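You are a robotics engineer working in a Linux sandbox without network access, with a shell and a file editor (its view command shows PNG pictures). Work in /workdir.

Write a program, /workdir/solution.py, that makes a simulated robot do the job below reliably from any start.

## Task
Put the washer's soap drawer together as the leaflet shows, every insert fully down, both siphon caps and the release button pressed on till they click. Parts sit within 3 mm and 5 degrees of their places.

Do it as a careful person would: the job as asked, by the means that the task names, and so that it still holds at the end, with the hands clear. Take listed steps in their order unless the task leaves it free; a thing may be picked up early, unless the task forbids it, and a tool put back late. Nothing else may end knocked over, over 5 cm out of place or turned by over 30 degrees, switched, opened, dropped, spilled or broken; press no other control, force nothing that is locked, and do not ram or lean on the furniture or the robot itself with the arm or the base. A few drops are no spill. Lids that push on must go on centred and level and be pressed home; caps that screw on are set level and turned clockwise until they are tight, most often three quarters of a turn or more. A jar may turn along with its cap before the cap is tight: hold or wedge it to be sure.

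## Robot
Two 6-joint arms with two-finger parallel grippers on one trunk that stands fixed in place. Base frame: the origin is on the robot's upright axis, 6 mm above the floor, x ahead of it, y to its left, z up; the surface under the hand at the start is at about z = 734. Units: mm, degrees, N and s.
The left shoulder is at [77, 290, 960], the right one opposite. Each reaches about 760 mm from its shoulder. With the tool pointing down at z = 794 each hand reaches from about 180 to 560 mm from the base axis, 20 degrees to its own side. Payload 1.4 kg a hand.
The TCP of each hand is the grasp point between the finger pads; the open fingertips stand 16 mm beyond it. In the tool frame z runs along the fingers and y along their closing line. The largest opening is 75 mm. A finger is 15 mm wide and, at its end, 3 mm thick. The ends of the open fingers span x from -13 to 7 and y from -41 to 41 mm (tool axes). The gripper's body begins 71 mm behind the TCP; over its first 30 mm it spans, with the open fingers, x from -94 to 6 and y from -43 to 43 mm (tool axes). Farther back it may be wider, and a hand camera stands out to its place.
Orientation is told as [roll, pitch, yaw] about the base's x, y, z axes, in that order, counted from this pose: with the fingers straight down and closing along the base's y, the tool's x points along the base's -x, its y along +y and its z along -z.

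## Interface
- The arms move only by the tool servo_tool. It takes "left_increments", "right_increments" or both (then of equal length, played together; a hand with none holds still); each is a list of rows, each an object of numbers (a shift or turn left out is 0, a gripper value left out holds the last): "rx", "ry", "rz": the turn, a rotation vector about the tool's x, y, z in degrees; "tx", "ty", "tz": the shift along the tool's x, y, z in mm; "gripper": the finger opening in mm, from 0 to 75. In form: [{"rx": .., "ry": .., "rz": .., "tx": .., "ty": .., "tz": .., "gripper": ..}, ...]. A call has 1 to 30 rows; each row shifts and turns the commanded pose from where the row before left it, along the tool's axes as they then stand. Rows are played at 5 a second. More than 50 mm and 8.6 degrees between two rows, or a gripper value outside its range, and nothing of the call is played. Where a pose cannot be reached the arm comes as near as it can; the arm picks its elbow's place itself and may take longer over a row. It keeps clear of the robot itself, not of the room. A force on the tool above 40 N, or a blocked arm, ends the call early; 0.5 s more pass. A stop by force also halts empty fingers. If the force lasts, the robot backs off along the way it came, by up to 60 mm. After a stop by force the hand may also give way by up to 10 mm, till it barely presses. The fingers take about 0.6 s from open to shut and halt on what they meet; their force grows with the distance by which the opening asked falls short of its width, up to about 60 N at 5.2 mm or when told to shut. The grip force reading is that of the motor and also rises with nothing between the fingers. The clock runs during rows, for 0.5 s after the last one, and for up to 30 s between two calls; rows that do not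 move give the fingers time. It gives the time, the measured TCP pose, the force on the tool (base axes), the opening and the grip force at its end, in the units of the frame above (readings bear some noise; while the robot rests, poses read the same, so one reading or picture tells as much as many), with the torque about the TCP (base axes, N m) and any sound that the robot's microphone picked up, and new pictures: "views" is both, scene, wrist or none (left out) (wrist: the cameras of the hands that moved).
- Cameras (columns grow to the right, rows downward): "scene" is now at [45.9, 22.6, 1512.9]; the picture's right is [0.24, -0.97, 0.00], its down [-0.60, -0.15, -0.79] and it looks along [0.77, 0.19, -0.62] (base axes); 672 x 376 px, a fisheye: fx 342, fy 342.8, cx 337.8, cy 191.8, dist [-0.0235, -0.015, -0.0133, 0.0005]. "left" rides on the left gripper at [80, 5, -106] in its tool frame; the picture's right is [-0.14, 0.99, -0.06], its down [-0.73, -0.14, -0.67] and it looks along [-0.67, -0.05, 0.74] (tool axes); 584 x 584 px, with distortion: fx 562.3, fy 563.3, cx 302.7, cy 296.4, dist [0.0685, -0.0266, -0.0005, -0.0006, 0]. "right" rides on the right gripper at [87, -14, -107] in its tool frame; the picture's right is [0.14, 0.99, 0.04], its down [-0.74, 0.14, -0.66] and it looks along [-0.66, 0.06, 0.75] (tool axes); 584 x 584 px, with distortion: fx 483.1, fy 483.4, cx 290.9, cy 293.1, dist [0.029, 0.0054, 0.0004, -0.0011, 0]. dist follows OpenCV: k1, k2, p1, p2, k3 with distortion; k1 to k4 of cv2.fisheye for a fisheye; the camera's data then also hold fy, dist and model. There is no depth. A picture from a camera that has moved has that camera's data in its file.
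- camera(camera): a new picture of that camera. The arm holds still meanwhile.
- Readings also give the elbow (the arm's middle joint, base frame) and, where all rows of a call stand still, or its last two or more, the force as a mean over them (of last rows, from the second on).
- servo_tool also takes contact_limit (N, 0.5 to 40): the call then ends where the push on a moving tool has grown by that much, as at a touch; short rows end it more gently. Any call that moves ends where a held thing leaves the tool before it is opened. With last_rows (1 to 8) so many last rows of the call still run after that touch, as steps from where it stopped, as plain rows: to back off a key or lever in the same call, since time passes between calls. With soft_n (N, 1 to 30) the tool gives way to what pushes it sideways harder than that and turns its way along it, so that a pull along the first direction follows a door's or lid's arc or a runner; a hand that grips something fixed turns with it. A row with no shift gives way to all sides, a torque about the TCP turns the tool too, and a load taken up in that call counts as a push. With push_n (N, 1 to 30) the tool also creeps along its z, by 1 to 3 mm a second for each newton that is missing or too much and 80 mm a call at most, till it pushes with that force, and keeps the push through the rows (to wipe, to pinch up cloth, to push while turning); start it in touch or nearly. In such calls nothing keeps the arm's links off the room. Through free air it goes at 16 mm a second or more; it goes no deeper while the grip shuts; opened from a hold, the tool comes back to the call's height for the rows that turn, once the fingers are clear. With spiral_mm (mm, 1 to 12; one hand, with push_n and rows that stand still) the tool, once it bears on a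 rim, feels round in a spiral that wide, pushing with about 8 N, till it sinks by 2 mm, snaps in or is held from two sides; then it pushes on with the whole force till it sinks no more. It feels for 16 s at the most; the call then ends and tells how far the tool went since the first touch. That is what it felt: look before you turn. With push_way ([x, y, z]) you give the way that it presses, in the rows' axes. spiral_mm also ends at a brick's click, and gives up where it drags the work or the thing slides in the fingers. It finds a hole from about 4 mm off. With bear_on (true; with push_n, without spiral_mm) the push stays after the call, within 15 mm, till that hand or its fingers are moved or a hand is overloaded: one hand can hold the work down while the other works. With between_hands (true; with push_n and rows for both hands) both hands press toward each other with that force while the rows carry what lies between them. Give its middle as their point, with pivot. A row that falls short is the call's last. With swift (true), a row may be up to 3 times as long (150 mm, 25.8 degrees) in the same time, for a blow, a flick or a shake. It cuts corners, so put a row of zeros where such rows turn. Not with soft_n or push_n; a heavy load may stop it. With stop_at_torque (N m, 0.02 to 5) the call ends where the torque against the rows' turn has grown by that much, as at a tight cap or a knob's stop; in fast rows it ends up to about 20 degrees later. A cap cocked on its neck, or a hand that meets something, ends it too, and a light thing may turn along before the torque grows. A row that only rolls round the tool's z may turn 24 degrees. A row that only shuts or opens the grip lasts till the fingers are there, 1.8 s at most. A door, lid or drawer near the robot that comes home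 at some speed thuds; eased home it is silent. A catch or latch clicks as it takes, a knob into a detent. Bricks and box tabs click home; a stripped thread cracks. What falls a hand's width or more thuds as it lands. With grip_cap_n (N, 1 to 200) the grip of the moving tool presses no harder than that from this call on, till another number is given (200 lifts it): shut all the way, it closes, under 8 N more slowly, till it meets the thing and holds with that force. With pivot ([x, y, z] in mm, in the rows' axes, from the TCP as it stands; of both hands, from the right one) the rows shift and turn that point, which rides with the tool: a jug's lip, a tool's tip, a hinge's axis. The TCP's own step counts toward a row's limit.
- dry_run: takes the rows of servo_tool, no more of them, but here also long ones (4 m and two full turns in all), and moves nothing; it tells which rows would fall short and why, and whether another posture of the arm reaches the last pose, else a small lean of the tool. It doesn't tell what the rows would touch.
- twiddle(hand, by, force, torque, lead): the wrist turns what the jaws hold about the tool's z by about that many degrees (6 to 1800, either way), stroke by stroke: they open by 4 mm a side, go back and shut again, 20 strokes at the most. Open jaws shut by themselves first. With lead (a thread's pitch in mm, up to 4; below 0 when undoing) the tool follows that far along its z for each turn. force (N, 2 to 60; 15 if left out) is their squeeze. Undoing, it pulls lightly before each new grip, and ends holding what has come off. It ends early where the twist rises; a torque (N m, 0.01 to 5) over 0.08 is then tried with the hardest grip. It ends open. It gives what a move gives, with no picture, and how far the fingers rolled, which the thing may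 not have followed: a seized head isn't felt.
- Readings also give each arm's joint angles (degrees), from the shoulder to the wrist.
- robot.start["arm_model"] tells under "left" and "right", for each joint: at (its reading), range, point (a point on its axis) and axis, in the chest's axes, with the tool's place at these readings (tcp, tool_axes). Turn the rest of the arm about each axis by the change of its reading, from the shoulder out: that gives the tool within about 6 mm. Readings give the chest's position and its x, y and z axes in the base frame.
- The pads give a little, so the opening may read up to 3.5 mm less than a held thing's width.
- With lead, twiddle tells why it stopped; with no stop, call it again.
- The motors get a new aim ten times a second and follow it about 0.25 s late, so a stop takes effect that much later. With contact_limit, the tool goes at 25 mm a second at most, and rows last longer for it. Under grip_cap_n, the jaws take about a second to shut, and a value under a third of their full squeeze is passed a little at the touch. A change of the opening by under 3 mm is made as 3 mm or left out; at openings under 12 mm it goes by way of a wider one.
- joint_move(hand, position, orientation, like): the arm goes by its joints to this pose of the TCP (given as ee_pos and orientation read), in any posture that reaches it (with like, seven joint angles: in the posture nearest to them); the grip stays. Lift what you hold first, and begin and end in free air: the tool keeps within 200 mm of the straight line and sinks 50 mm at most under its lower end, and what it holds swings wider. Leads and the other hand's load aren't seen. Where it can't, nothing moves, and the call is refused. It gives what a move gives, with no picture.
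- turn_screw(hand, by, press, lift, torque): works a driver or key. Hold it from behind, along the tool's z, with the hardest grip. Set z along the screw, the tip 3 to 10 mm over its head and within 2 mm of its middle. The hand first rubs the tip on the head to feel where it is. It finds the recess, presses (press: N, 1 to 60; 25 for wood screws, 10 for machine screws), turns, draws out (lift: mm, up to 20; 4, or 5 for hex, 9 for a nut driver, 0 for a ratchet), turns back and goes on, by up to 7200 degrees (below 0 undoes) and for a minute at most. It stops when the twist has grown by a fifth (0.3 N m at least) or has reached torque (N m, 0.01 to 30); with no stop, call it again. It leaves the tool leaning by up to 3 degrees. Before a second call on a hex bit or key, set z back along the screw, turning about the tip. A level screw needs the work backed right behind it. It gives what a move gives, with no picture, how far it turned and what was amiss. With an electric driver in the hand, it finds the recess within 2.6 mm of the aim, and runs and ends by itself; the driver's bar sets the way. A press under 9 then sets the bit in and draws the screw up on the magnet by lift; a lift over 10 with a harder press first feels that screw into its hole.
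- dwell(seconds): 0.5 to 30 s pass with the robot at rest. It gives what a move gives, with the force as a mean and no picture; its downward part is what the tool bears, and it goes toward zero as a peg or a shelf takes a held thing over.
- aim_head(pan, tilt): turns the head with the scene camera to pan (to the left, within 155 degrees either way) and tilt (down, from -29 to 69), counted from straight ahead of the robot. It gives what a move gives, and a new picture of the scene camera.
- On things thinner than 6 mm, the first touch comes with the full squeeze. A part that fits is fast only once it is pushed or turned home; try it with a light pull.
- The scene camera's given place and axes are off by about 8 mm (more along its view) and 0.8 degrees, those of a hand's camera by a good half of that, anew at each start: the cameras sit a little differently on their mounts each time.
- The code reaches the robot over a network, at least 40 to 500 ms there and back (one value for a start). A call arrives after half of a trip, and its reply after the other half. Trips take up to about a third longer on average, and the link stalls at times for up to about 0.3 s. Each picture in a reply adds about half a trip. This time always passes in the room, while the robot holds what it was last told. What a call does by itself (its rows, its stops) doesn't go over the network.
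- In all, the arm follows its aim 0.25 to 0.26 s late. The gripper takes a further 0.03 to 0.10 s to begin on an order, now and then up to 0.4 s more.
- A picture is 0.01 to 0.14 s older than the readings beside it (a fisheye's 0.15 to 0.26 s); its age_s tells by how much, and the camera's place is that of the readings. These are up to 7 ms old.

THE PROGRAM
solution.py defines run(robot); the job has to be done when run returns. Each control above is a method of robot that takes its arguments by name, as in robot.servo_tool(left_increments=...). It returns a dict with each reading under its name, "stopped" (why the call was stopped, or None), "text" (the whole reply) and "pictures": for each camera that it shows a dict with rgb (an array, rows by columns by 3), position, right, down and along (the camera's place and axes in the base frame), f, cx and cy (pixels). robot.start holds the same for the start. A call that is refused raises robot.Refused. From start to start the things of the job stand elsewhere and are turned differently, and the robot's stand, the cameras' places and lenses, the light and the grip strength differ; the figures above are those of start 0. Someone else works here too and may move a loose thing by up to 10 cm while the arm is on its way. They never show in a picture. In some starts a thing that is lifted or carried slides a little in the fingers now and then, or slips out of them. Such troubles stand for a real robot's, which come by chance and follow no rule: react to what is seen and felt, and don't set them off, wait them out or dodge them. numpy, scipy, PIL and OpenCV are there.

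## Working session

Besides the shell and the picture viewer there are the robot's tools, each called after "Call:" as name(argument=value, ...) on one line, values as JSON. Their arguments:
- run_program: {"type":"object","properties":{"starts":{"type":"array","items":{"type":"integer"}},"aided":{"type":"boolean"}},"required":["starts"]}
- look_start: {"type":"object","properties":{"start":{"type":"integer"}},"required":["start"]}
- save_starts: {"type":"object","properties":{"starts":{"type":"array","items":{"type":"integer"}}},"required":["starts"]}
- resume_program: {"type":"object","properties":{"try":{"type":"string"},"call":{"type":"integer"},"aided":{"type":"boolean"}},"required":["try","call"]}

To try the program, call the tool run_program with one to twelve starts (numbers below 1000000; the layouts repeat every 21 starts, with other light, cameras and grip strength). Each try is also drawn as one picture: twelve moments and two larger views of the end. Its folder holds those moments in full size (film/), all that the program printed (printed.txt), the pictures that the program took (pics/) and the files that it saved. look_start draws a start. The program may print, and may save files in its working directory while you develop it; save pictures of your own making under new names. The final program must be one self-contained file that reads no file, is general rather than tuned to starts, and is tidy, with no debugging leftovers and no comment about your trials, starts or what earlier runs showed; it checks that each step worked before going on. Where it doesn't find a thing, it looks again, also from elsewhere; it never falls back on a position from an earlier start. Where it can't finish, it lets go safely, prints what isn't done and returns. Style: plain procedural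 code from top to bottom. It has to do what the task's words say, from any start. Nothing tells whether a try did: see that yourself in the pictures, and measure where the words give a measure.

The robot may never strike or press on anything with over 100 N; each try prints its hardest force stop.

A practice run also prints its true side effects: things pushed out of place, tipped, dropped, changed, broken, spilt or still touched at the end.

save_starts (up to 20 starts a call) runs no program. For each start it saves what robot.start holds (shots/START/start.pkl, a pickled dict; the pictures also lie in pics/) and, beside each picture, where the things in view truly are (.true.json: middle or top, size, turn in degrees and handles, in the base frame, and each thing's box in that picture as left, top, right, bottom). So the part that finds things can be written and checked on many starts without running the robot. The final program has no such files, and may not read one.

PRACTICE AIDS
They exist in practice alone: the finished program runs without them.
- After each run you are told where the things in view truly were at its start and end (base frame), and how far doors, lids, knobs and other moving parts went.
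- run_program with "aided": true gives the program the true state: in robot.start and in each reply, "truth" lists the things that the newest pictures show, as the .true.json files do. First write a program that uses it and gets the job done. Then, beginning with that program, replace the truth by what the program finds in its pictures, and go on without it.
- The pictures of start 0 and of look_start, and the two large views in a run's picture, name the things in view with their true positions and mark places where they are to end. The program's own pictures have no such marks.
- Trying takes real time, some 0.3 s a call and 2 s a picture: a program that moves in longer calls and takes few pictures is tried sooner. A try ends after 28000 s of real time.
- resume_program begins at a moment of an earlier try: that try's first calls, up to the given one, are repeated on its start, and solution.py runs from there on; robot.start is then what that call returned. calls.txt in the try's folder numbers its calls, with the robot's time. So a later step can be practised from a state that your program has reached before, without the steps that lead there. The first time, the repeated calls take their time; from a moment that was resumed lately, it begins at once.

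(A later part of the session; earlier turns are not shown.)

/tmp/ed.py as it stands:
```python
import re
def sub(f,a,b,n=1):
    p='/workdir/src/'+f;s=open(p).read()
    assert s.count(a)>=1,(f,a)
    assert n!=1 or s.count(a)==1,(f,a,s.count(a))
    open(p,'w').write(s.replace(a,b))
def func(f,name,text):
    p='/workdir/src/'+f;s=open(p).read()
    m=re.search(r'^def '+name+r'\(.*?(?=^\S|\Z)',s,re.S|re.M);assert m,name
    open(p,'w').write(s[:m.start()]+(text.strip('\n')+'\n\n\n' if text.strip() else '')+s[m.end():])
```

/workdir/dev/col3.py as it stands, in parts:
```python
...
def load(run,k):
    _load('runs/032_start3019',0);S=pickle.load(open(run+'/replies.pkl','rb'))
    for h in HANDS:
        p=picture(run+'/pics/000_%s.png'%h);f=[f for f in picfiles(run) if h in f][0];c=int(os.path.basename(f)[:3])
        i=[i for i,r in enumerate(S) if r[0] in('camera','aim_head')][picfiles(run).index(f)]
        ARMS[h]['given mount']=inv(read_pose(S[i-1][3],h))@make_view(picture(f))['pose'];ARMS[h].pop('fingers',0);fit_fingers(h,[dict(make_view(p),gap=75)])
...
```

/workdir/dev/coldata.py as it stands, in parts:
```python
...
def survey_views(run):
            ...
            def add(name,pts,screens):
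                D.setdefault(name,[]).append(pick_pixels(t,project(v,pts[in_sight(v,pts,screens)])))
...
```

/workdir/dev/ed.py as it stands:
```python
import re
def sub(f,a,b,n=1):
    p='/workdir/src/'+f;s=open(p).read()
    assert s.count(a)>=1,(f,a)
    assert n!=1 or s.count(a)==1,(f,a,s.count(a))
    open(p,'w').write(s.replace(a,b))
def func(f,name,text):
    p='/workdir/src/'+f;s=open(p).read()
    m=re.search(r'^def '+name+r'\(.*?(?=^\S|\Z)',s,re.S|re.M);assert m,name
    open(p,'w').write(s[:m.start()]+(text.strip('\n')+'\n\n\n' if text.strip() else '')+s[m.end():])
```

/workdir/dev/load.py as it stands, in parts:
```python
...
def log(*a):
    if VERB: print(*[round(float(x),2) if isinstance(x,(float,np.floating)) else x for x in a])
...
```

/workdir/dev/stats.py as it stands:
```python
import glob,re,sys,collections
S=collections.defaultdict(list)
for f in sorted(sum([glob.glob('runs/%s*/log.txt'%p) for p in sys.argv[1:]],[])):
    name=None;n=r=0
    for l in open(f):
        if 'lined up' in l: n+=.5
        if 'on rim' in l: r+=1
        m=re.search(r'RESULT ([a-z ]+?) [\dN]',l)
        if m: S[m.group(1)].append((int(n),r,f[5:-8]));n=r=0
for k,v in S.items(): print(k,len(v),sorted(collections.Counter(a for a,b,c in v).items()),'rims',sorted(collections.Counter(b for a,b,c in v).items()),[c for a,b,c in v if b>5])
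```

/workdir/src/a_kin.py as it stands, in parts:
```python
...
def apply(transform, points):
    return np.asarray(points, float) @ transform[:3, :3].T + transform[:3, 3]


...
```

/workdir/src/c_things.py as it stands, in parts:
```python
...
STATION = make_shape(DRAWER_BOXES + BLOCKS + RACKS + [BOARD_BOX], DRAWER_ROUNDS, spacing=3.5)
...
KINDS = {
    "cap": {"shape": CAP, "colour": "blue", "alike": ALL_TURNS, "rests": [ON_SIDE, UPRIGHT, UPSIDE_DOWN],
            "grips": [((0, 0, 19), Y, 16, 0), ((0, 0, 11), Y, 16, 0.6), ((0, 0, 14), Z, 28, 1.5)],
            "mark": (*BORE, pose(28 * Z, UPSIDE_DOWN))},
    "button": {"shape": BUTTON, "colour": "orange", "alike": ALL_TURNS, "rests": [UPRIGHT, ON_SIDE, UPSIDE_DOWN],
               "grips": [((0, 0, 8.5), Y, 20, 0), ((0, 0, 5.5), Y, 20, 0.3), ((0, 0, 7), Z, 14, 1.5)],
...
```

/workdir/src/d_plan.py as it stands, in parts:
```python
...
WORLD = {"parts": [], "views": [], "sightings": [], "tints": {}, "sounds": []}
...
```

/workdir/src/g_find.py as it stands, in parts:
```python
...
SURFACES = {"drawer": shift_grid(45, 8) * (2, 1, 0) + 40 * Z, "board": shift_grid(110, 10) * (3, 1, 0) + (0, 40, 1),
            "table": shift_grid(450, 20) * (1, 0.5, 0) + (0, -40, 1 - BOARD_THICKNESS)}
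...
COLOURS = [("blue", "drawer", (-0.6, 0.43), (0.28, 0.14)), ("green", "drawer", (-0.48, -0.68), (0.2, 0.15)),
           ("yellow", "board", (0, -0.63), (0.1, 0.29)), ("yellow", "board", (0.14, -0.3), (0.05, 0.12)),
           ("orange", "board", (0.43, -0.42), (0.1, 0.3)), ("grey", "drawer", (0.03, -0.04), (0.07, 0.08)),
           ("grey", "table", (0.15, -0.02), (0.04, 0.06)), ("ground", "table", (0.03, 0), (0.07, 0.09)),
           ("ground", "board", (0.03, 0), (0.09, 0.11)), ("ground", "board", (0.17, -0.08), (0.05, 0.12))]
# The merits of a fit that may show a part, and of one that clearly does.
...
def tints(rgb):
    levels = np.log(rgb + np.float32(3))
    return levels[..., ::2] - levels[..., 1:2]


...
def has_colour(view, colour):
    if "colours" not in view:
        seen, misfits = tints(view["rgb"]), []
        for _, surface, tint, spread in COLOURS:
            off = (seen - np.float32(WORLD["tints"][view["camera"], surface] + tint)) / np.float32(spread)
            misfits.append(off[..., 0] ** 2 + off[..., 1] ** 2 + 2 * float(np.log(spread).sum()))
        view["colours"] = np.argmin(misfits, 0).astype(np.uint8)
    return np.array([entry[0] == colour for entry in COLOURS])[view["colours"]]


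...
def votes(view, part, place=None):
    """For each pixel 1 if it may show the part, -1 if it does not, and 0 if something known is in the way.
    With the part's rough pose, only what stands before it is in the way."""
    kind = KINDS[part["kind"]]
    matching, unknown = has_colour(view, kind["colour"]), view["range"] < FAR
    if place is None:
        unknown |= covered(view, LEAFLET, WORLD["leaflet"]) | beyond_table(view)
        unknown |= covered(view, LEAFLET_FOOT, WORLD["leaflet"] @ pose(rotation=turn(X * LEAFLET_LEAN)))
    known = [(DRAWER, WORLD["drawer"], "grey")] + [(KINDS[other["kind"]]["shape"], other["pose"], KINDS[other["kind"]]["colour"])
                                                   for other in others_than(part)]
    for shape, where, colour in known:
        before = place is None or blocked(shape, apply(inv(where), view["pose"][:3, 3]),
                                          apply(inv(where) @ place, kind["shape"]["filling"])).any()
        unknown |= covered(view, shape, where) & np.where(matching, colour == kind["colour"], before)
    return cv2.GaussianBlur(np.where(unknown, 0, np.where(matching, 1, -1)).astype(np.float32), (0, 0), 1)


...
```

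```bash
cd /workdir && cat dev/coldata.py; cat dev/colplot2.py; cat dev/colopt.py; ls runs | wc -l; ls shots | wc -l; ls /tmp/*.pkl; df -h /workdir | tail -1
```

```text
__name__='x'
exec(open('/workdir/dev/sv.py').read())
def survey_views(run):
    load(run,0);FILES=picfiles(run);R=pickle.load(open(run+'/replies.pkl','rb'));n=0;views=[];robot=Fake()
    for h in HANDS: ARMS[h]['mend']=(np.zeros(3),np.zeros(6))
    for i,r in enumerate(R):
        if r[0] in('camera','aim_head'):
            if n>=13: break
            if r[0]=='camera':
                note_readings(R[i-1][3]);robot.pic=picture(FILES[n]);views.append(hand_view(robot,FILES[n].split('_')[-1][:-4]))
            else:
                note_readings(R[1][3]);v=dict(make_view(picture(FILES[n])),camera='scene');mask_arms(v)
                s=WORLD['station by head'];fit=fit_edges([edged(v)],STATION,pose(s[:3],turn(Z*s[3])),trust([20,20,15,1,1,5]),(5,4,3,2,2,1.5))
                v['pose']=WORLD['board']@inv(fit['pose'])@v['pose'];views.append(v)
            n+=1
    return views
if len(sys.argv)==1:
    out=pickle.load(open('/tmp/col.pkl','rb')) if os.path.exists('/tmp/col.pkl') else {}
    for run in sorted(glob.glob('runs/02[2-9]*')+glob.glob('runs/03*')+glob.glob('runs/019*')):
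        s=int(run.split('start')[1])
        if s in out or not os.path.exists(run+'/replies.pkl') or not os.path.exists(run+'/state_0029.pkl'): continue
        views=survey_views(run);D={}
        if s==1024:
            c=[c for k,c,t in true_parts(run) if k=='button'][0];WORLD['parts'][-1]['pose']=pose(c-7*Z)
        for v in views:
            t=tints(v['rgb'])-WORLD['casts'][v['camera']];t=np.dstack([t,v['rgb'].mean(-1),np.full(t.shape[:2],['scene','left','right'].index(v['camera']))])
            def add(name,pts,screens):
                D.setdefault(name,[]).append(pick_pixels(t,project(v,pts[in_sight(v,pts,screens)])))
            for p in WORLD['parts']:
                S=KINDS[p['kind']]['shape'];add(p['kind'],apply(p['pose'],S['middle']+(S['filling']-S['middle'])*0.7),screens_for(p))
            add('board',apply(WORLD['board'],shift_grid(110,10)*(3,1,0)+(0,40,0)),screens_for(None))
            add('rack',apply(WORLD['board'],np.array([np.linspace(b[::2]+3,b[1::2]-3,6) for b in FIXTURES['boxes']]).reshape(-1,3)),[(DRAWER,WORLD['drawer'])]+shapes_besides())
            g=shift_grid(450,30)*(1,.6,0);g=g[(np.abs(g[:,0])>370)|(g[:,1]<-100)]-12*Z
            add('table',apply(WORLD['board'],g),screens_for(None))
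        out[s]={k:np.vstack(x) for k,x in D.items()}
    pickle.dump(out,open('/tmp/col.pkl','wb'))
import pickle,numpy as np,cv2,sys
out=pickle.load(open('/tmp/col.pkl','rb'))
C={'strainer':(0,200,200),'button':(0,0,255),'rack':(0,0,0),'board':(40,120,190)}
def xy(p,S): return (((p[...,:2]+(0.4,2.0))/(1.3,2.6))*(S[0],S[1])).astype(int)
ims=[]
for mode in (0,1):
    im=np.full((900,650,3),255,np.uint8)
    for a in np.arange(-.4,.9,.1): x=xy(np.array([a,0]),(650,900))[0];cv2.line(im,(x,0),(x,900),(230,)*3);cv2.putText(im,'%.1f'%a,(x,12),0,.4,(0,0,0))
    for b in np.arange(-2,.6,.2): y=xy(np.array([0,b]),(650,900))[1];cv2.line(im,(0,y),(700,y),(230,)*3);cv2.putText(im,'%.1f'%b,(0,y),0,.4,(0,0,0))
    for k in C:
        for s,D in out.items():
            for cam in ((1,2),(0,))[mode]:
                b=D['board'];b=np.median(b[b[:,3]==cam],0)[:2];y=D[k][D[k][:,3]==cam][:,:2]-b
                if k=='board': y=y[::5]
                p=xy(y,(650,900));p=p[(p>=0).all(1)&(p<(650,900)).all(1)];im[p[:,1],p[:,0]]=C[k]
    ims.append(im)
cv2.imwrite('/tmp/m.png',np.hstack(ims))
import pickle,numpy as np
out=pickle.load(open('/tmp/col.pkl','rb'));P=[];G=[];K=[];S=[]
ks=['button','strainer','board','rack']
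for s,D in out.items():
    for ki,k in enumerate(ks):
        y=np.vstack([D[k][D[k][:,3]==c][:,:2]-np.median(D['board'][D['board'][:,3]==c],0)[:2] for c in (1,2)])
        if k=='board': y=y[(y[:,1]<0.15)][::8]
        if len(y)<20: continue
        P.append(y);G.append(np.full(len(y),len(K)));K.append(ki);S.append(s)
P=np.vstack(P).astype(np.float32);G=np.concatenate(G);K=np.array(K);S=np.array(S);N=np.bincount(G)
def ev(x,show=False):
    x=x.reshape(4,4);c=np.argmin([(((P-r[:2])/r[2:])**2).sum(1)+2*np.log(r[2:]).sum() for r in x],0).clip(0,2)
    e=np.bincount(G,c!=K.clip(0,2)[G])/N
    if show:
        for ki,k in enumerate(ks): o=np.argsort(-e[K==ki])[:5];print(k,'%.3f'%np.median(e[K==ki]),list(zip(S[K==ki][o].tolist(),e[K==ki][o].round(2).tolist())))
    return (e**2*np.array([1,1,30,.7])[K]).sum()
x=np.array([.42,-.5,.12,.35, .02,-.8,.11,.33, .03,0,.09,.11, .15,-.22,.06,.16]);b=ev(x,1);print(b)
rng=np.random.default_rng(0);free=np.ones(16);free[8:12]=0
for i in range(1500):
    y=(x+rng.normal(size=16)*np.tile([.01,.04,.01,.02],4)*(rng.random(16)<.3)*free).round(2)
    if y.reshape(4,4)[:,2:].min()<.04: continue
    v=ev(y)
    if v<b:x,b=y,v
print(x.reshape(4,4),ev(x,1))
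173
44
/tmp/col.pkl
/tmp/col5.pkl
/tmp/dp.pkl
/tmp/dp2.pkl
/tmp/drift.pkl
/tmp/gb.pkl
/tmp/gt.pkl
/tmp/lay.pkl
/tmp/log.pkl
/tmp/rd1.pkl
/tmp/rd2.pkl
/tmp/variants.pkl
/tmp/w3012.pkl
/dev/vda        252G  9.5G   72G  12% /
```

```bash
cd /workdir && cat dev/col5.py | head -40; ls runs | cut -c1-3 | uniq -c | tr '\n' ' '; python - <<'E'
import pickle
for f in ('/tmp/col.pkl','/tmp/col5.pkl'):
    o=pickle.load(open(f,'rb'));print(f,len(o),list(o)[:80]);k=list(o)[0];print({a:getattr(b,'shape',b) for a,b in o[k].items()} if isinstance(o[k],dict) else type(o[k]))
E
```

```text
import sys;A=sys.argv[1:];__name__='x'
exec(open('/workdir/dev/sv.py').read())
np.set_printoptions(precision=2)
out=pickle.load(open('/tmp/col5.pkl','rb')) if os.path.exists('/tmp/col5.pkl') else {}
for d in sorted(glob.glob('shots/*')):
    s=int(d[6:])
    if s in out: continue
    v=make_view(picture(d+'/pics/000_scene.png'));T=json.load(open(d+'/pics/000_scene.true.json'))['things']
    t=[t for t in T if t['name']=='soap drawer']
    if not t: continue
    t=t[0];D=pose(t['centre'],turn(Z*t['yaw']))@pose((-11.5,0,-24))
    fit=search_about(v,STATION,D,25,1.5);M=fit['pose']@inv(D);R={}
    for k,p in SURFACES.items():
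        p=apply(fit['pose'],p);R[k]=np.median(tints(pick_pixels(v['rgb'],project(v,p[in_sight(v,p,[(STATION,fit['pose'])])]))),0)
    for k in NAME:
        for t in T:
            if t['name']==NAME[k]:
                c=apply(M,t['centre']);r={'strainer':14,'grille':8,'panel':6}.get(k,1.5)
                p=c+np.random.uniform(-r,r,(60,3))-(12*Z if k=='strainer' else 0)
                R[k]=np.median(tints(pick_pixels(v['rgb'],project(v,p))),0)
                u=project(v,c[None])[0];R[k+'im']=cv2.getRectSubPix(np.uint8(v['rgb']),(40,40),tuple(map(float,u)))
    R['score']=fit['score'];out[s]=R
pickle.dump(out,open('/tmp/col5.pkl','wb'))
for s,R in out.items(): print(s,'%.2f'%R['score'],'board',R['board']-R['drawer'],'str',R.get('strainer',np.nan)-R['board'],'but',R.get('button',np.nan)-R['board'],'gri',R.get('grille',np.nan)-R['drawer'],'tab',R['table']-R['drawer'])
ims=[np.vstack([cv2.resize(R.get(k+'im',np.zeros((40,40,3),np.uint8)),(76,76)) for k in('strainer','button','gate')]) for s,R in out.items()]
ims+=[ims[0]*0]*(-len(ims)%15)
cv2.imwrite('/tmp/m.png',np.vstack([np.hstack(ims[i:i+15]) for i in range(0,len(ims),15)])[:,:,::-1])
      1 002       1 004       1 005       1 006       1 007       1 008       1 009       2 010      12 011       1 012       1 013       1 014       4 015       1 016       4 017       5 018       6 019       1 020       1 021       8 022       6 023       6 024       1 025       6 026       6 027       6 028       6 029      12 030      12 031      12 032      12 034      10 035       6 036       6 037      12 038 /tmp/col.pkl 55 [4, 5, 6, 7, 8, 9, 1, 10, 11, 12, 13, 2, 3, 14, 15, 16, 17, 18, 19, 210, 214, 218, 222, 224, 225, 226, 227, 228, 229, 230, 235, 231, 239, 248, 250, 251, 256, 260, 267, 269, 272, 277, 293, 1009, 1010, 1014, 1017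, 1018, 1019, 1020, 1021, 1022, 1024, 1026, 1029]
{'grille': (406, 4), 'strainer': (154, 4), 'gate': (421, 4), 'panel': (314, 4), 'divider': (326, 4), 'cap': (900, 4), 'button': (180, 4), 'board': (1306, 4), 'rack': (98, 4), 'table': (576, 4)}
/tmp/col5.pkl 27 [0, 10, 12, 13, 15, 16, 17, 2, 20, 3, 4, 42, 5000, 5001, 5002, 5004, 5005, 5008, 5009, 5011, 5013, 5015, 5016, 5018, 7, 8, 9]
{'drawer': (2,), 'board': (2,), 'table': (2,), 'cap': (2,), 'capim': (40, 40, 3), 'button': (2,), 'buttonim': (40, 40, 3), 'divider': (2,), 'dividerim': (40, 40, 3), 'gate': (2,), 'gateim': (40, 40, 3), 'grille': (2,), 'grilleim': (40, 40, 3), 'strainer': (2,), 'strainerim': (40, 40, 3), 'panel': (2,), 'panelim': (40, 40, 3), 'score': ()}
```

```bash
cd /workdir && python - <<'E'
s=open('dev/coldata.py').read()
s=s.replace("t=tints(v['rgb'])-WORLD['casts'][v['camera']]","t=tints(v['rgb'])")
s=s.replace("        views=survey_views(run);D={}\n","        try: views=survey_views(run)\n        except Exception as e: print(run,repr(e));continue\n        D={}\n")
s=s.replace("            add('rack'","            add('drawer',apply(WORLD['board'],SURFACES['drawer']),[(STATION,WORLD['board'])])\n            add('rack'")
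open('dev/coldata.py','w').write(s)
E
time timeout 560 python dev/coldata.py 2>&1 | tail -5; python - <<'E'
import pickle
print(len(pickle.load(open('/tmp/col.pkl','rb'))))
E
```

```text
91
real	0m25.267s
user	0m24.337s
sys	0m0.172s
```

```bash
cd /workdir && cat > dev/colplot3.py <<'E'
import pickle,numpy as np,cv2,sys
out=pickle.load(open('/tmp/col.pkl','rb'))
C={'strainer':(0,170,170),'button':(0,0,255),'rack':(0,0,0),'gate':(0,160,0)}
def xy(p,S=(700,900)): return (((p[...,:2]+(0.5,2.0))/(1.3,2.4))*S).astype(int)
ims=[]
for mode in (0,1):
    im=np.full((900,700,3),255,np.uint8)
    for a in np.arange(-.5,.9,.1): x=xy(np.array([a,0]))[0];cv2.line(im,(x,0),(x,900),(230,)*3);cv2.putText(im,'%.1f'%a,(x,12),0,.4,(0,0,0))
    for b in np.arange(-2,.6,.2): y=xy(np.array([0,b]))[1];cv2.line(im,(0,y),(700,y),(230,)*3);cv2.putText(im,'%.1f'%b,(0,y),0,.4,(0,0,0))
    for k in C:
        for s,D in out.items():
            for cam in ((1,2),(0,))[mode]:
                b=D['board'];b=np.median(b[b[:,3]==cam],0)[:2];y=D[k][D[k][:,3]==cam][:,:2]-b
                if len(y)<20: continue
                p=xy(np.median(y,0));cv2.circle(im,tuple(map(int,p)),3,C[k],-1)
    cv2.circle(im,tuple(map(int,xy(np.array([.22,-1.])))),6,(255,0,255),2)
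    ims.append(im)
cv2.imwrite('/tmp/m.png',np.hstack(ims))
E
python dev/colplot3.py
```

```text
(no output)
```

View /tmp/m.png

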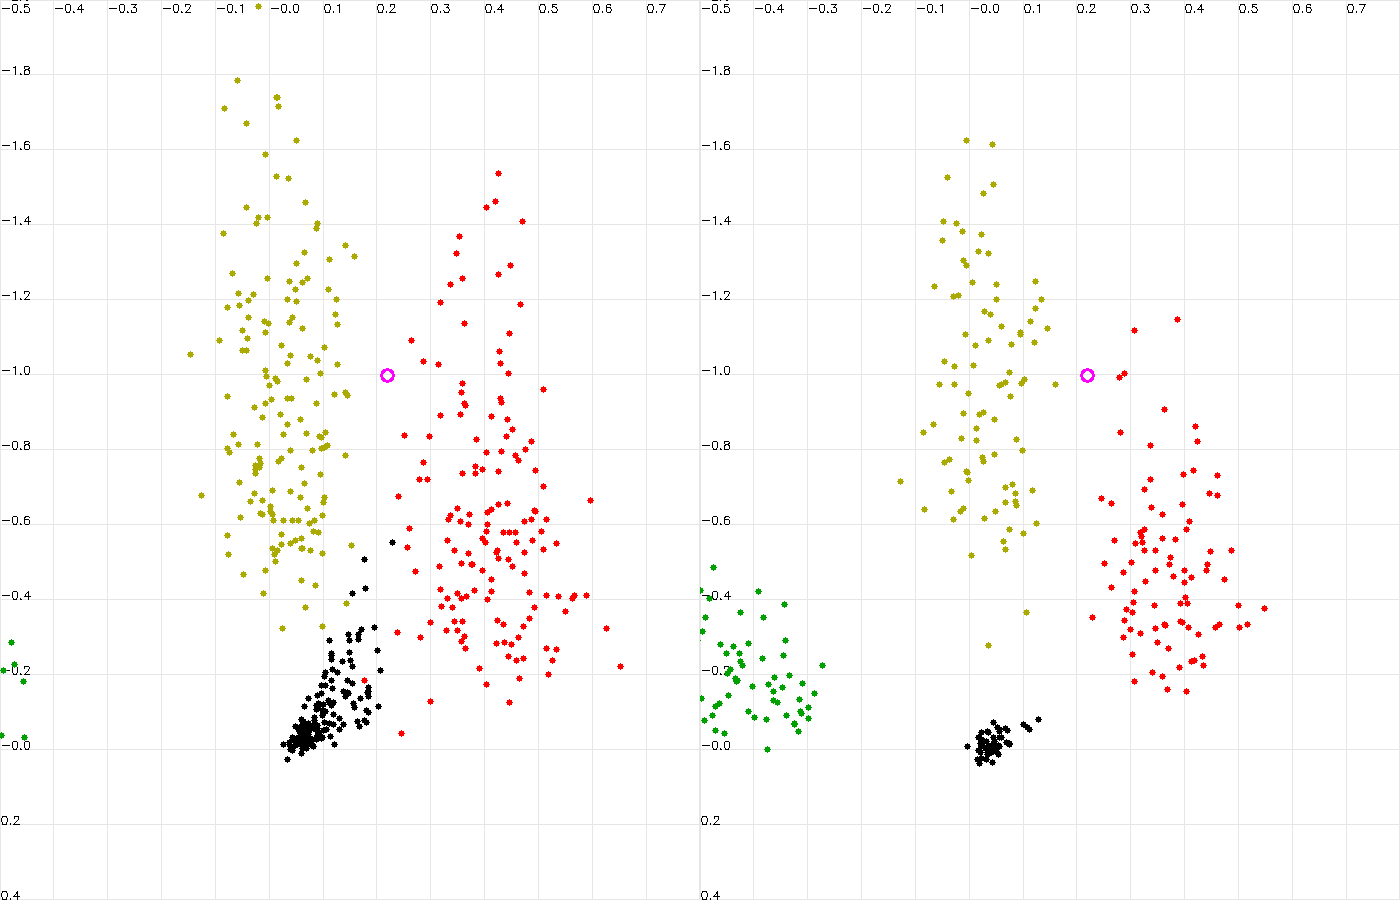

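```bash
cd /workdir && python - <<'E'
exec(open('dev/ed.py').read())
sub('g_find.py','''           ("orange", "board", (0.43, -0.42), (0.1, 0.3)), ("grey", "drawer", (0.03, -0.04), (0.07, 0.08)),
           ("grey", "table", (0.15, -0.02), (0.04, 0.06)), ("ground", "table", (0.03, 0), (0.07, 0.09)),
           ("ground", "board", (0.03, 0), (0.09, 0.11)), ("ground", "board", (0.17, -0.08), (0.05, 0.12))]''',
'''           ("orange", "board", (0.43, -0.42), (0.1, 0.3)), ("yellow or orange", "board", (0.19, -1), (0.06, 0.3)),
           ("grey", "drawer", (0.03, -0.04), (0.07, 0.08)), ("grey", "table", (0.15, -0.02), (0.04, 0.06)),
           ("ground", "board", (0.03, 0), (0.09, 0.11)), ("ground", "board", (0.17, -0.08), (0.05, 0.12)),
           ("ground", "table", (0.03, 0), (0.07, 0.09))]''')
sub('g_find.py','np.array([entry[0] == colour for entry in COLOURS])','np.array([colour in entry[0] for entry in COLOURS])')
sub('g_find.py','np.where(matching, colour == kind["colour"], before)','np.where(matching, has_colour(view, colour), before)')
E
cat > dev/colev.py <<'E'
exec(open('/workdir/dev/load.py').read())
out=pickle.load(open('/tmp/col.pkl','rb'));R={}
for s,D in out.items():
    for k in list(KINDS)+['board','rack','table']:
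        hits=[];cl=[]
        for c in (1,2):
            ref={n:(np.median(D[n][D[n][:,3]==c],0)[:2] if n in D else np.zeros(2)) for n in('board','table','drawer')}
            y=D[k][D[k][:,3]==c][:,:2]
            cl+=list(np.argmin([(((y-ref[n]-t)/sp)**2).sum(1)+2*np.log(sp).sum() for _,n,t,sp in COLOURS],0))
        if len(cl)<20: continue
        if k in KINDS: R.setdefault(k,[]).append((round(float(np.mean([KINDS[k]['colour'] in COLOURS[i][0] for i in cl])),2),s))
        else:
            for col in ('orange','yellow','green','blue','grey'): R.setdefault(k+' not '+col,[]).append((round(float(np.mean([col not in COLOURS[i][0] for i in cl])),2),s))
for k,v in R.items(): print(k,sorted(v)[len(v)//2][0],sorted(v)[:5])
E
python dev/colev.py
```

```text
cap 1.0 [(0.83, 13), (0.95, 1026), (0.95, 3014), (0.97, 1024), (0.97, 3019)]
button 0.98 [(0.54, 1010), (0.59, 269), (0.69, 10), (0.71, 267), (0.75, 4027)]
divider 0.97 [(0.53, 1020), (0.55, 8), (0.69, 13), (0.76, 1021), (0.79, 269)]
grille 0.99 [(0.89, 3014), (0.93, 2033), (0.95, 1029), (0.96, 214), (0.96, 277)]
strainer 0.98 [(0.85, 1024), (0.87, 12), (0.87, 1020), (0.89, 1021), (0.9, 3012)]
panel 1.0 [(0.78, 251), (0.83, 18), (0.84, 8), (0.93, 4016), (0.95, 5)]
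gate 0.99 [(0.76, 13), (0.88, 5), (0.88, 229), (0.89, 4016), (0.9, 9)]
board not orange 1.0 [(1.0, 1), (1.0, 2), (1.0, 3), (1.0, 4), (1.0, 5)]
board not yellow 1.0 [(0.95, 3019), (0.96, 1024), (0.99, 3), (0.99, 12), (0.99, 13)]
board not green 1.0 [(1.0, 1), (1.0, 2), (1.0, 3), (1.0, 4), (1.0, 5)]
board not blue 1.0 [(1.0, 1), (1.0, 2), (1.0, 3), (1.0, 4), (1.0, 5)]
board not grey 0.99 [(0.96, 13), (0.97, 4022), (0.98, 15), (0.98, 231), (0.98, 250)]
rack not orange 0.98 [(0.67, 1024), (0.74, 3019), (0.85, 2020), (0.86, 8), (0.86, 2023)]
rack not yellow 0.8 [(0.1, 3019), (0.28, 226), (0.32, 1024), (0.4, 1021), (0.47, 12)]
rack not green 1.0 [(0.98, 3), (0.98, 222), (0.98, 1014), (0.99, 6), (0.99, 228)]
rack not blue 1.0 [(1.0, 1), (1.0, 2), (1.0, 3), (1.0, 4), (1.0, 5)]
rack not grey 1.0 [(0.97, 248), (0.97, 2016), (0.98, 15), (0.98, 210), (0.98, 222)]
table not orange 1.0 [(1.0, 1), (1.0, 2), (1.0, 3), (1.0, 4), (1.0, 5)]
table not yellow 1.0 [(0.99, 4019), (1.0, 1), (1.0, 2), (1.0, 3), (1.0, 4)]
table not green 1.0 [(0.99, 3014), (1.0, 1), (1.0, 2), (1.0, 3), (1.0, 4)]
table not blue 1.0 [(1.0, 1), (1.0, 2), (1.0, 3), (1.0, 4), (1.0, 5)]
table not grey 0.99 [(0.95, 5), (0.95, 13), (0.95, 230), (0.95, 1024), (0.95, 3015)]
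```

```bash
cd /workdir && cat src/z_run.py; python dev/stats.py 038 | cut -c1-220
```

```text
# ---------------------------------------------------------------------------
# The job
# ---------------------------------------------------------------------------
def is_in_the_way(other, part, step):
    """Whether a part could be brought to its seat if the other were not there."""
    place, other["pose"] = other["pose"], None
    move = plan_move(part, step)
    other["pose"] = place
    return move is not None


def next_move(robot, step):
    """The part to move next for a step, and its move: a part for the step, or else one that is in its way."""
    loose = [part for part in WORLD["parts"] if not part.get("done")]
    wanted = [part for part in loose if part["kind"] == step["kind"]]
    for part in loose:
        if part["pose"] is None:
            search_for(robot, part)
    seat = apply(WORLD["drawer"], step["seat"])
    wanted.sort(key=lambda part: (not part.get("in work"), norm(part["pose"][:3, 3] - seat)))
    for part in wanted:
        if not inspect(robot, part):
            raise lose(part)
        move = plan_move(part, step)
        if move:
            part["in work"] = True
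            return part, move
    spots = np.array([wanted[0]["pose"][:3, 3], seat])
    near = [(norm(part["pose"][:3, 3] - spots, axis=1).min(), part) for part in loose if part is not wanted[0]]
    culprits = ([part for distance, part in near if distance < 250 and is_in_the_way(part, wanted[0], step)]
                or [part for distance, part in near if distance < 80])
    for part in sorted(culprits, key=lambda culprit: REGRIP_COST[culprit["kind"]]):
        move = inspect(robot, part) and plan_move(part, None)
        if move:
            return part, move
    raise Trouble(f"the {step['name']} cannot be gripped where it lies")


def do_step(robot, step):
    """Move parts till this step of the leaflet is done; after a mishap, look again and go on from there."""
    mishaps = []
    for _ in range(18):
        try:
            for hand in HANDS:
                if ARMS[hand]["held"]:
                    put_aside(robot, hand)
            checkpoint(step["name"])
            part, move = next_move(robot, step)
            log("PLAN", step["name"], part["kind"], move["hand"], move["final"], bool(move["passed_on"]), move["opening"], [round(np.degrees(np.arcsin((move[k] @ grip_table("left", part["kind"])[0][move["grip"]])[2, 0]))) for k in ("start", "target")], move["start"][:3, 3], move["target"][:3, 3])
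            take(robot, part, move)
            if move["passed_on"]:
                move = move["passed_on"]
                hand_over(robot, part, move)
            if move["final"]:
                insert(robot, move["hand"], step, move["target"])
                return
            set_down(robot, move["hand"], move["target"])
        except Trouble as trouble:
            log("TROUBLE", trouble)
            mishaps.append(trouble)
            if len(mishaps) > 7:
                raise
    raise Trouble(f"the {step['name']} could not be brought to its place")


def run(robot):
    left_to_do = list(STEPS)
    try:
        get_bearings(robot)
        survey(robot)
        find_parts(robot)
        for step in STEPS:
            do_step(robot, step)
            left_to_do.pop(0)
    except (Trouble, robot.Refused) as trouble:
        print(f"Stopped because {trouble}. Not done: {', '.join(step['name'] for step in left_to_do)}.")
    for hand in HANDS:
        try:
            if ARMS[hand].get("held"):
                put_aside(robot, hand)
            if "board" in WORLD:
                travel(robot, hand, parked(hand))
        except (Trouble, robot.Refused) as trouble:
            print(f"The {hand} hand is not clear: {trouble}.")
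    if not left_to_do:
        print("The soap drawer is put together.")
first siphon cap 11 [(1, 11)] rims [(0, 9), (1, 2)] []
second siphon cap 11 [(1, 11)] rims [(0, 9), (1, 2)] []
divider 11 [(1, 11)] rims [(0, 9), (1, 2)] []
grille 11 [(1, 10), (7, 1)] rims [(0, 1), (1, 8), (2, 1), (25, 1)] ['038_start4016']
liquid gate 11 [(1, 11)] rims [(0, 8), (1, 3)] []
strainer 11 [(1, 11)] rims [(0, 1), (1, 10)] []
release button 11 [(1, 11)] rims [(0, 8), (1, 3)] []
front panel 11 [(1, 11)] rims [(2, 11)] []
```

```bash
cd /workdir && grep -n -E "PLAN|TROUBLE|CHECK" runs/038_start4016/log.txt | cut -c1-200 | head -50; echo; grep -E "PLAN|TROUBLE" runs/038_start4022/log.txt | cut -c1-200
```

```text
47:35/16 PLAN first siphon cap cap left False False 42.0 [-10, -10] [568.8 100.2 764.1] [347.  152.1 752.9]
63:64/19 PLAN first siphon cap cap right False False 42.0 [-45, 35] [345.2 155.9 752.9] [328.3   2.9 745.2]
77:86/22 PLAN first siphon cap cap right True False 42.0 [-25, -25] [328.4   3.4 744.8] [525.6  -5.8 764.7]
118:129/32 PLAN second siphon cap cap right False False 46.0 [-40, 0] [ 675.4 -291.7  764. ] [330.   14.  752.9]
127:152/34 TROUBLE the right arm was stopped: out of reach
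133:158/35 PLAN second siphon cap cap right False False 42.0 [-45, 35] [330.1  16.5 755.4] [ 340.  -136.7  745.2]
147:181/38 PLAN second siphon cap cap right True False 42.0 [0, 0] [ 338.5 -133.9  745. ] [ 535.2 -128.4  764.7]
184:224/46 PLAN divider divider left True False 29.0 [-45, -45] [466.1 129.9 757.2] [530.1 -63.6 760.6]
214:261/54 PLAN grille grille right True False 58.0 [-41, -40] [ 653.6 -402.3  757.5] [ 534.5 -119.5  797.1]
473:499/115 TROUBLE the grille does not go in
481:510/117 PLAN grille grille right True False 38.0 [5, 5] [307.5 144.2 746.5] [ 534.5 -119.5  797.1]
557:585/139 PLAN liquid gate gate left True False 29.0 [-25, -25] [563.6 159.3 757.2] [469.8 -43.3 760.6]
599:635/149 PLAN strainer strainer right True False 30.0 [-5, -5] [ 422.8 -394.9  751.6] [ 478.4 -152.4  759.9]
638:676/159 PLAN release button button right True False 46.0 [0, 0] [ 522.6 -276.3  756.3] [ 511.  -193.5  793.4]
669:711/167 PLAN front panel panel left True False 40.0 [-20, -20] [560.  220.  756.6] [491.7  51.2 757.7]
674:722/168 TROUBLE the fingers missed the panel
680:724/169 PLAN front panel panel left True False 40.0 [-20, -20] [561.  222.  756.8] [491.7  51.2 757.7]

31/14 PLAN first siphon cap cap left False False 42.0 [-15, -15] [520.4 261.  767.3] [ 347.  -152.1  755.4]
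57/17 PLAN first siphon cap cap left False False 42.0 [-45, 35] [ 347.7 -152.8  755.5] [340.  136.7 747.7]
81/20 PLAN first siphon cap cap left True False 42.0 [-15, -15] [339.3 136.  747.2] [506.7  74.1 767.2]
117/28 PLAN second siphon cap cap right False False 42.0 [5, 5] [ 636.1 -324.   766.9] [ 347.  -152.1  755.4]
144/31 PLAN second siphon cap cap left False False 42.0 [-45, 35] [ 346.4 -154.1  755.6] [340.  136.7 747.7]
155/32 TROUBLE the left arm was stopped: stopped in row 21 (left hand): the held thing left the tool; the commanded pose is now the measured one
155/32 TROUBLE the cap is not where it should be
166/36 PLAN second siphon cap cap right False False 42.0 [-45, 35] [345.7 141.7 755.6] [ 340.  -138.1  747.5]
190/37 TROUBLE the fingers missed the cap
193/38 PLAN second siphon cap cap left False False 42.0 [-45, 35] [345.5 150.1 755.6] [340.  136.7 747.7]
217/41 PLAN second siphon cap cap right True False 42.0 [-20, -20] [339.7 135.3 747.2] [515.3 -48.6 767.2]
242/42 TROUBLE the fingers missed the cap
244/43 PLAN second siphon cap cap right True False 42.0 [-20, -20] [337.3 135.3 747.3] [515.3 -48.6 767.2]
269/44 TROUBLE the fingers missed the cap
271/45 PLAN second siphon cap cap left True False 42.0 [-30, -30] [338.3 136.6 747.8] [515.3 -48.6 767.2]
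311/53 PLAN divider divider left True False 29.0 [-25, -25] [446.3 202.3 760. ] [510.8  16.3 763.1]
348/61 PLAN grille grille right True False 38.0 [-25, -25] [ 553.4 -271.3  758.6] [514.7 -39.6 799.6]
394/71 PLAN liquid gate gate left True False 29.0 [-15, -15] [546.4 238.8 759.5] [450.7  37.1 763.1]
433/79 PLAN strainer strainer right True False 30.0 [-10, -10] [ 422.6 -343.8  756.3] [458.3 -72.1 762.4]
488/89 PLAN release button button right True False 46.0 [-15, -15] [ 409.  -249.7  746.8] [ 490.5 -113.5  795.9]
536/99 PLAN front panel panel left False False 40.0 [0, 0] [472.8 309.7 759.6] [293.9  -6.5 747.4]
557/102 PLAN front panel panel left True False 40.0 [-5, -5] [292.6  -6.8 746.8] [473.4 131.4 760.2]
566/103 TROUBLE the left arm was stopped: stopped in row 7 (left hand): the held thing left the tool; the commanded pose is now the measured one
566/103 TROUBLE the panel is not where it should be
577/107 PLAN front panel panel left True False 40.0 [-5, -5] [285.8  -8.9 746.5] [473.4 131.4 760.2]
```

```bash
cd /workdir && cat src/i_insert.py
```

```text
# ---------------------------------------------------------------------------
# Putting a held part into the drawer
# ---------------------------------------------------------------------------
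def with_caps(shape, spacing):
    """The drawer's shape with the caps that are on its tubes by now."""
    done = sum(part["kind"] == "cap" for part in WORLD["parts"] if part.get("done"))
    caps = [CAP["rounds"][0] + (x, y, 0, z, z) for x, y, z in (step["seat"] for step in STEPS[:done])]
    return make_shape(shape["boxes"], list(shape["rounds"]) + caps, spacing=spacing)


def shows_drawer(view, point):
    """Whether a hand's view shows the drawer about where it should be. If so the view's pose is mended by it,
    most exactly about the given point."""
    hidden = np.any([view["range"] < 0] + [covered(view, *held) for held in shapes_in_hands()], 0)
    bare, expected = dict(edged(view), range=view["range"] * ~hidden), WORLD["drawer"]
    station, screens = with_caps(STATION, 3.5), [(shape, place) for shape, place in shapes_besides() if shape is not CAP]
    shifts = shift_grid(9, 0.7, *view["pose"][:3, :2].T)
    scores = score_shifts(bare, station, expected, shifts, 4, 700)
    guess = shifted(expected, shifts[np.argmax(scores * (1 - 0.02 * norm(shifts, axis=1)))])
    # One rib's edges can pass for the next one's.
    starts = [expected] + [shifted(guess, along * expected[:3, 0]) for along in (0, -3.5, 3.5)]
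    fits = [fit_edges([bare], station, start, trust([1] * 3 + [0.2] * 3), (7, 5, 3, 2), screens, expected, point)
            for start in starts]
    doubts = [0.35 + 0.003 * norm(difference(fit["pose"], expected, point)[:3]) for fit in fits]
    fit = fits[np.argmax([(fit["score"] - doubt) * fit["count"] for fit, doubt in zip(fits, doubts)])]
    if fit["score"] < 0.48:
        fit = max(fit, search_about(bare, station, expected, 16, 1.5), key=lambda choice: choice["score"])
    play_in_blocks = trust([0.4, 0.2, 0.1, 0.05, 0.05, 0.1], expected[:3, :3])
    fit = fit_edges([bare], with_caps(DRAWER, 2.5), fit["pose"], play_in_blocks, (2, 1.5, 1.5), screens, pivot=point)
    log("  drawer", view["camera"], fit["score"], fit["count"], difference(fit["pose"], expected, point))
    keep("drawer", view, fit)
    if fit["score"] < 0.42 or fit["count"] < 50:
        return False
    mend(view, expected, fit["pose"])
    return True


def find_drawer_again(robot, hand):
    """Find the board with the head, and with a free hand the drawer, which can slide between its blocks."""
    overview(robot)
    view = look_at(robot, hand, apply(WORLD["drawer"], 25 * Z), [-25 * SIDE[hand]], 330, 60)
    shifts = np.vstack([shift_grid(6, 2) - WORLD["board"][:3, 0] * slide for slide in range(0, 120, 8)])
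    guess = shifted(WORLD["board"], shifts[score_shifts(view, DRAWER, WORLD["board"], shifts, 5, 400).argmax()])
    fit = search_about(view, DRAWER, guess, 24, 6)
    log("drawer again", fit["score"], difference(fit["pose"], WORLD["drawer"], WORLD["drawer"][:3, 3]))
    if fit["score"] < 0.42:
        raise Trouble("the drawer is no longer between its blocks")
    step = difference(fit["pose"], WORLD["drawer"], WORLD["drawer"][:3, 3]) * (1, 1, 0, 0, 0, 1)
    move = nudged(np.eye(4), step, WORLD["drawer"][:3, 3])
    WORLD["drawer"] = move @ WORLD["drawer"]
    for part in WORLD["parts"]:
        if part.get("done"):
            part["pose"] = move @ part["pose"]


def watch(robot, holder, point):
    """Bring the free hand to where its camera sees a point of the other from the side. Tells whether it can."""
    watcher, balls = other_hand(holder), balls_at(holder, ARMS[holder]["q"])
    balls = np.vstack([balls + (0, 0, height, 0) for height in (-50, 0, 30)])
    azimuths = azimuth_of(tool_now(holder)[:3, 1]) + np.array([-15, 15, 165, 195])
    try:
        travel(robot, watcher, view_joints(watcher, point - 45 * Z, azimuths, 250, 50, 75, balls)[0], WIDE_OPEN, False)
    except Trouble:
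        return False
    return True


def views_of(robot, cameras, point):
    """Those views of these hands that show the drawer."""
    return [view for view in [hand_view(robot, camera) for camera in cameras] if shows_drawer(view, point)]


def take_aim(robot, cameras, radius):
    """See how the part in the first of these hands stands to the drawer. Tells whether the drawer is there."""
    hand = cameras[0]
    part = ARMS[hand]["held"]
    check_hold(hand)
    views = views_of(robot, cameras, apply(tool_now(hand) @ part["in_hand"], 5 * Z))
    if views and not see_in_hand(hand, views, radius):
        raise Trouble(f"the {part['kind']} is not to be seen in the hand")
    return bool(views)


def misplacement(hand, seat):
    """Shift and turn of the held part from its seat, along the drawer's axes."""
    miss = difference(tool_now(hand) @ ARMS[hand]["held"]["in_hand"], seat, seat[:3, 3])
    return (miss.reshape(2, 3) @ WORLD["drawer"][:3, :3]).ravel()


def tool_for(hand, seat, offset):
    """The tool pose at which the held part is so far shifted and turned from its seat."""
    step = (np.reshape(offset, (2, 3)) @ WORLD["drawer"][:3, :3].T).ravel()
    return nudged(seat, step, seat[:3, 3]) @ inv(ARMS[hand]["held"]["in_hand"])


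def line_up(robot, hand, step, seat):
    """Bring the held part just over the mouth of its seat. Gives the hands that see it; none if the drawer is gone."""
    part = ARMS[hand]["held"]
    entry = np.r_[step["landing"], step["mouth"] - step["seat"][2], step["tilt"]]
    come_over(robot, hand, tool_for(hand, seat, entry), OVER_DRAWER - step["mouth"])
    cameras = [hand] + [other_hand(hand)] * watch(robot, hand, apply(tool_now(hand) @ part["in_hand"], 10 * Z))
    for radius in (7, 3):
        if not take_aim(robot, cameras, radius):
            return []
        goal, miss = tool_for(hand, seat, entry), misplacement(hand, seat) - entry
        if norm(miss[:3] - 8 * Z) > 7 or norm(miss[3:5]) > 2 or radius > 3:
            arc = point_slopes(hand, PINCH)[:3, 1]
            go_straight(robot, hand, shifted(goal, 8 * arc / arc[2]), 7)
        settle(robot, hand, goal, part["in_hand"][:3, 3], radius / 4, lowered=True)
        log("lined up", wrist_change(hand, goal, part["in_hand"][:3, 3], True)[1], misplacement(hand, seat) - entry)
    return cameras


def land(robot, hand, step, seat):
    """Lower the part by the shoulder till it bears on something. Gives that bearing, or None if the part has sunk in."""
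    depth, bearing, now = step["mouth"] - step["seat"][2], 1.1, misplacement(hand, seat)
    for _ in range(9):
        before = now
        lean_on(robot, hand, bearing, -2 * Z * (now[2] < depth + 2.5))
        now = misplacement(hand, seat)
        log("  land", bearing, now - (0, 0, depth, 0, 0, 0), ARMS[hand]["force"])
        if now[2] < depth - step["sunk"]:
            return None
        if before[2] - now[2] < 1:
            if ARMS[hand]["force"][2] > 2.5 or bearing > 1.7:
                break
            bearing += 0.35
    return bearing


def feel_in(robot, cameras, step, seat):
    """Land the part on the mouth of its seat. While it sits on the rim, see where it is, and push it the way
    it has to go, harder till it slides. Tells whether it has sunk into its seat."""
    hand, depth, guides, limit = cameras[0], step["mouth"] - step["seat"][2], list(step["guides"]), 5.0
    for looks_left in range(3 + len(guides), -1, -1):
        bearing = land(robot, hand, step, seat)
        if bearing is None or not looks_left or not take_aim(robot, cameras, 3):
            break
        start = now = misplacement(hand, seat)
        entered = start[2] < depth and not step["snaps"]
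        way = (guides[0] if entered else step["landing"]) - start[:2]
        guides = guides[1:] or guides if entered else guides
        log("  on rim", start - (0, 0, depth, 0, 0, 0))
        if norm(way) > 7 + norm(step["landing"]) * 1.3 or abs(start[5]) > 2.5 and not step["snaps"]:
            break
        for force in np.arange(2.5, limit, 1.2) if entered else (1.3, 1.9, 2.6, 3.4, 4.3):
            # No block holds the drawer against a push towards its front.
            push = np.maximum(unit(way) * force, (-5, -force))
            twist = 0 if step["snaps"] else np.clip(1.4 * (step["tilt"][2] - now[5]), -1.2, 1.2)
            lean_on(robot, hand, bearing, WORLD["drawer"][:3, :2] @ push - 2 * Z, twist)
            now = misplacement(hand, seat)
            log("  feel", force, now - (0, 0, depth, 0, 0, 0), ARMS[hand]["force"])
            if start[2] - now[2] > 2.5 or (now - start)[:2] @ unit(way) > norm(way) + 0.5 + force / 2:
                break
        limit += 1.2 * (entered and step["kind"] != "panel")
    return bearing is None and norm(misplacement(hand, seat)[:2]) < 4.5


def has_snapped():
    return bool(WORLD["sounds"]) and WORLD["sounds"][-1] != "pop"


def push_home(robot, hand, step, home, point):
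    """Push a point of the tool down till the tool is home, harder while it does not move. Tells whether it got there.
    The push on the overhanging tab leans towards the drawer, which would tip up otherwise."""
    arm, force, height = ARMS[hand], 0.0, apply(tool_now(hand) - home, point)[2]
    way = -Z - 0.25 * WORLD["drawer"][:3, 0] * (step["kind"] == "button")
    for _ in range(30):
        before = height
        q = joints_for(hand, shifted(home, max(height - np.clip(height, 3, 10), -4) * Z))
        if q is None:
            break
        aim = q + lead_for(hand, q - arm["q"], slow=True) + lead_for_force(hand, point, force * way)
        play(robot, hand, list(np.linspace(arm["aim"], aim, 4)[1:]) + [aim])
        height = apply(tool_now(hand) - home, point)[2]
        log("  push", force, (difference(tool_now(hand), home, apply(home, point)).reshape(2, 3) @ WORLD["drawer"][:3, :3]).ravel(), arm["force"], arm["gap"])
        if before - height < 1.5 or height < 0.5:
            force += 4
        if has_snapped() or height < -13 or force > (33 if step["snaps"] else 16 if height > 0.5 else 8):
            break
    relax(robot, hand)
    log("relaxed", apply(tool_now(hand) - home, point))
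    return apply(tool_now(hand) - home, point)[2] < 4.5 or has_snapped()


def press_on(robot, hand, step, seat):
    """Press a part that was let go loose on its seat with the lowest corner of the shut fingertips."""
    top, rotation = apply(seat, KINDS[step["kind"]]["shape"]["size"] * Z), tool_now(hand)[:3, :3]
    corner = np.array([np.clip(-60 * rotation[2, 0], -5, 5), 0, FINGERTIP])
    home = within_reach(hand, pose(top, rotation) @ pose(-corner))
    relax(robot, hand, 0)
    views_of(robot, [hand], top)
    go_straight(robot, hand, shifted(home, 8 * Z), 7)
    settle(robot, hand, home, corner)
    push_home(robot, hand, step, home, corner)
    rise(robot, hand, 50, 7)


def is_seated(robot, cameras, part, step, seat):
    """Look whether a part that was pushed home and let go sits fully down."""
    views = views_of(robot, cameras, seat[:3, 3] + 30 * Z)
    fit = track(part, views, seat, trust([0.3, 0.3, 3, 0.4, 0.4, 0.3]), np.outer(np.arange(-2, 50, 0.7), Z)) if views else None
    log("RESULT", step["name"], fit and fit["merit"], fit and difference(fit["pose"], seat, fit["pivot"]), WORLD["sounds"])
    if step["snaps"]:
        return has_snapped()
    if fit and fit["merit"] > 0.3:
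        part["pose"] = fit["pose"]
    elif not inspect(robot, part):
        raise lose(part)
    miss = difference(part["pose"], seat, apply(seat, KINDS[part["kind"]]["shape"]["middle"]))
    return norm(miss[:3]) < 2.7 and angle_between(part["pose"][:3, 2], Z) < 4


def insert(robot, hand, step, target):
    """Put the held part in its seat and let go of it."""
    part, in_drawer = ARMS[hand]["held"], inv(WORLD["drawer"]) @ target
    for _ in range(5):
        seat = WORLD["drawer"] @ in_drawer
        cameras = line_up(robot, hand, step, seat)
        WORLD["sounds"].clear()
        if not cameras:
            find_drawer_again(robot, other_hand(hand))
        elif (feel_in(robot, cameras, step, seat)
              and push_home(robot, hand, step, seat @ inv(part["in_hand"]), part["in_hand"][:3, 3])):
            let_go(robot, hand, 8)
            for _ in range(2):
                if step["snaps"] and not has_snapped():
                    press_on(robot, hand, step, seat)
            if not is_seated(robot, cameras, part, step, seat):
                raise Trouble(f"the {step['name']} is not fully down")
            part.update(pose=seat, done=True)
            return
        else:
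            lift(robot, hand, OVER_DRAWER - step["seat"][2] - misplacement(hand, seat)[2])
    raise Trouble(f"the {step['name']} does not go in")
```

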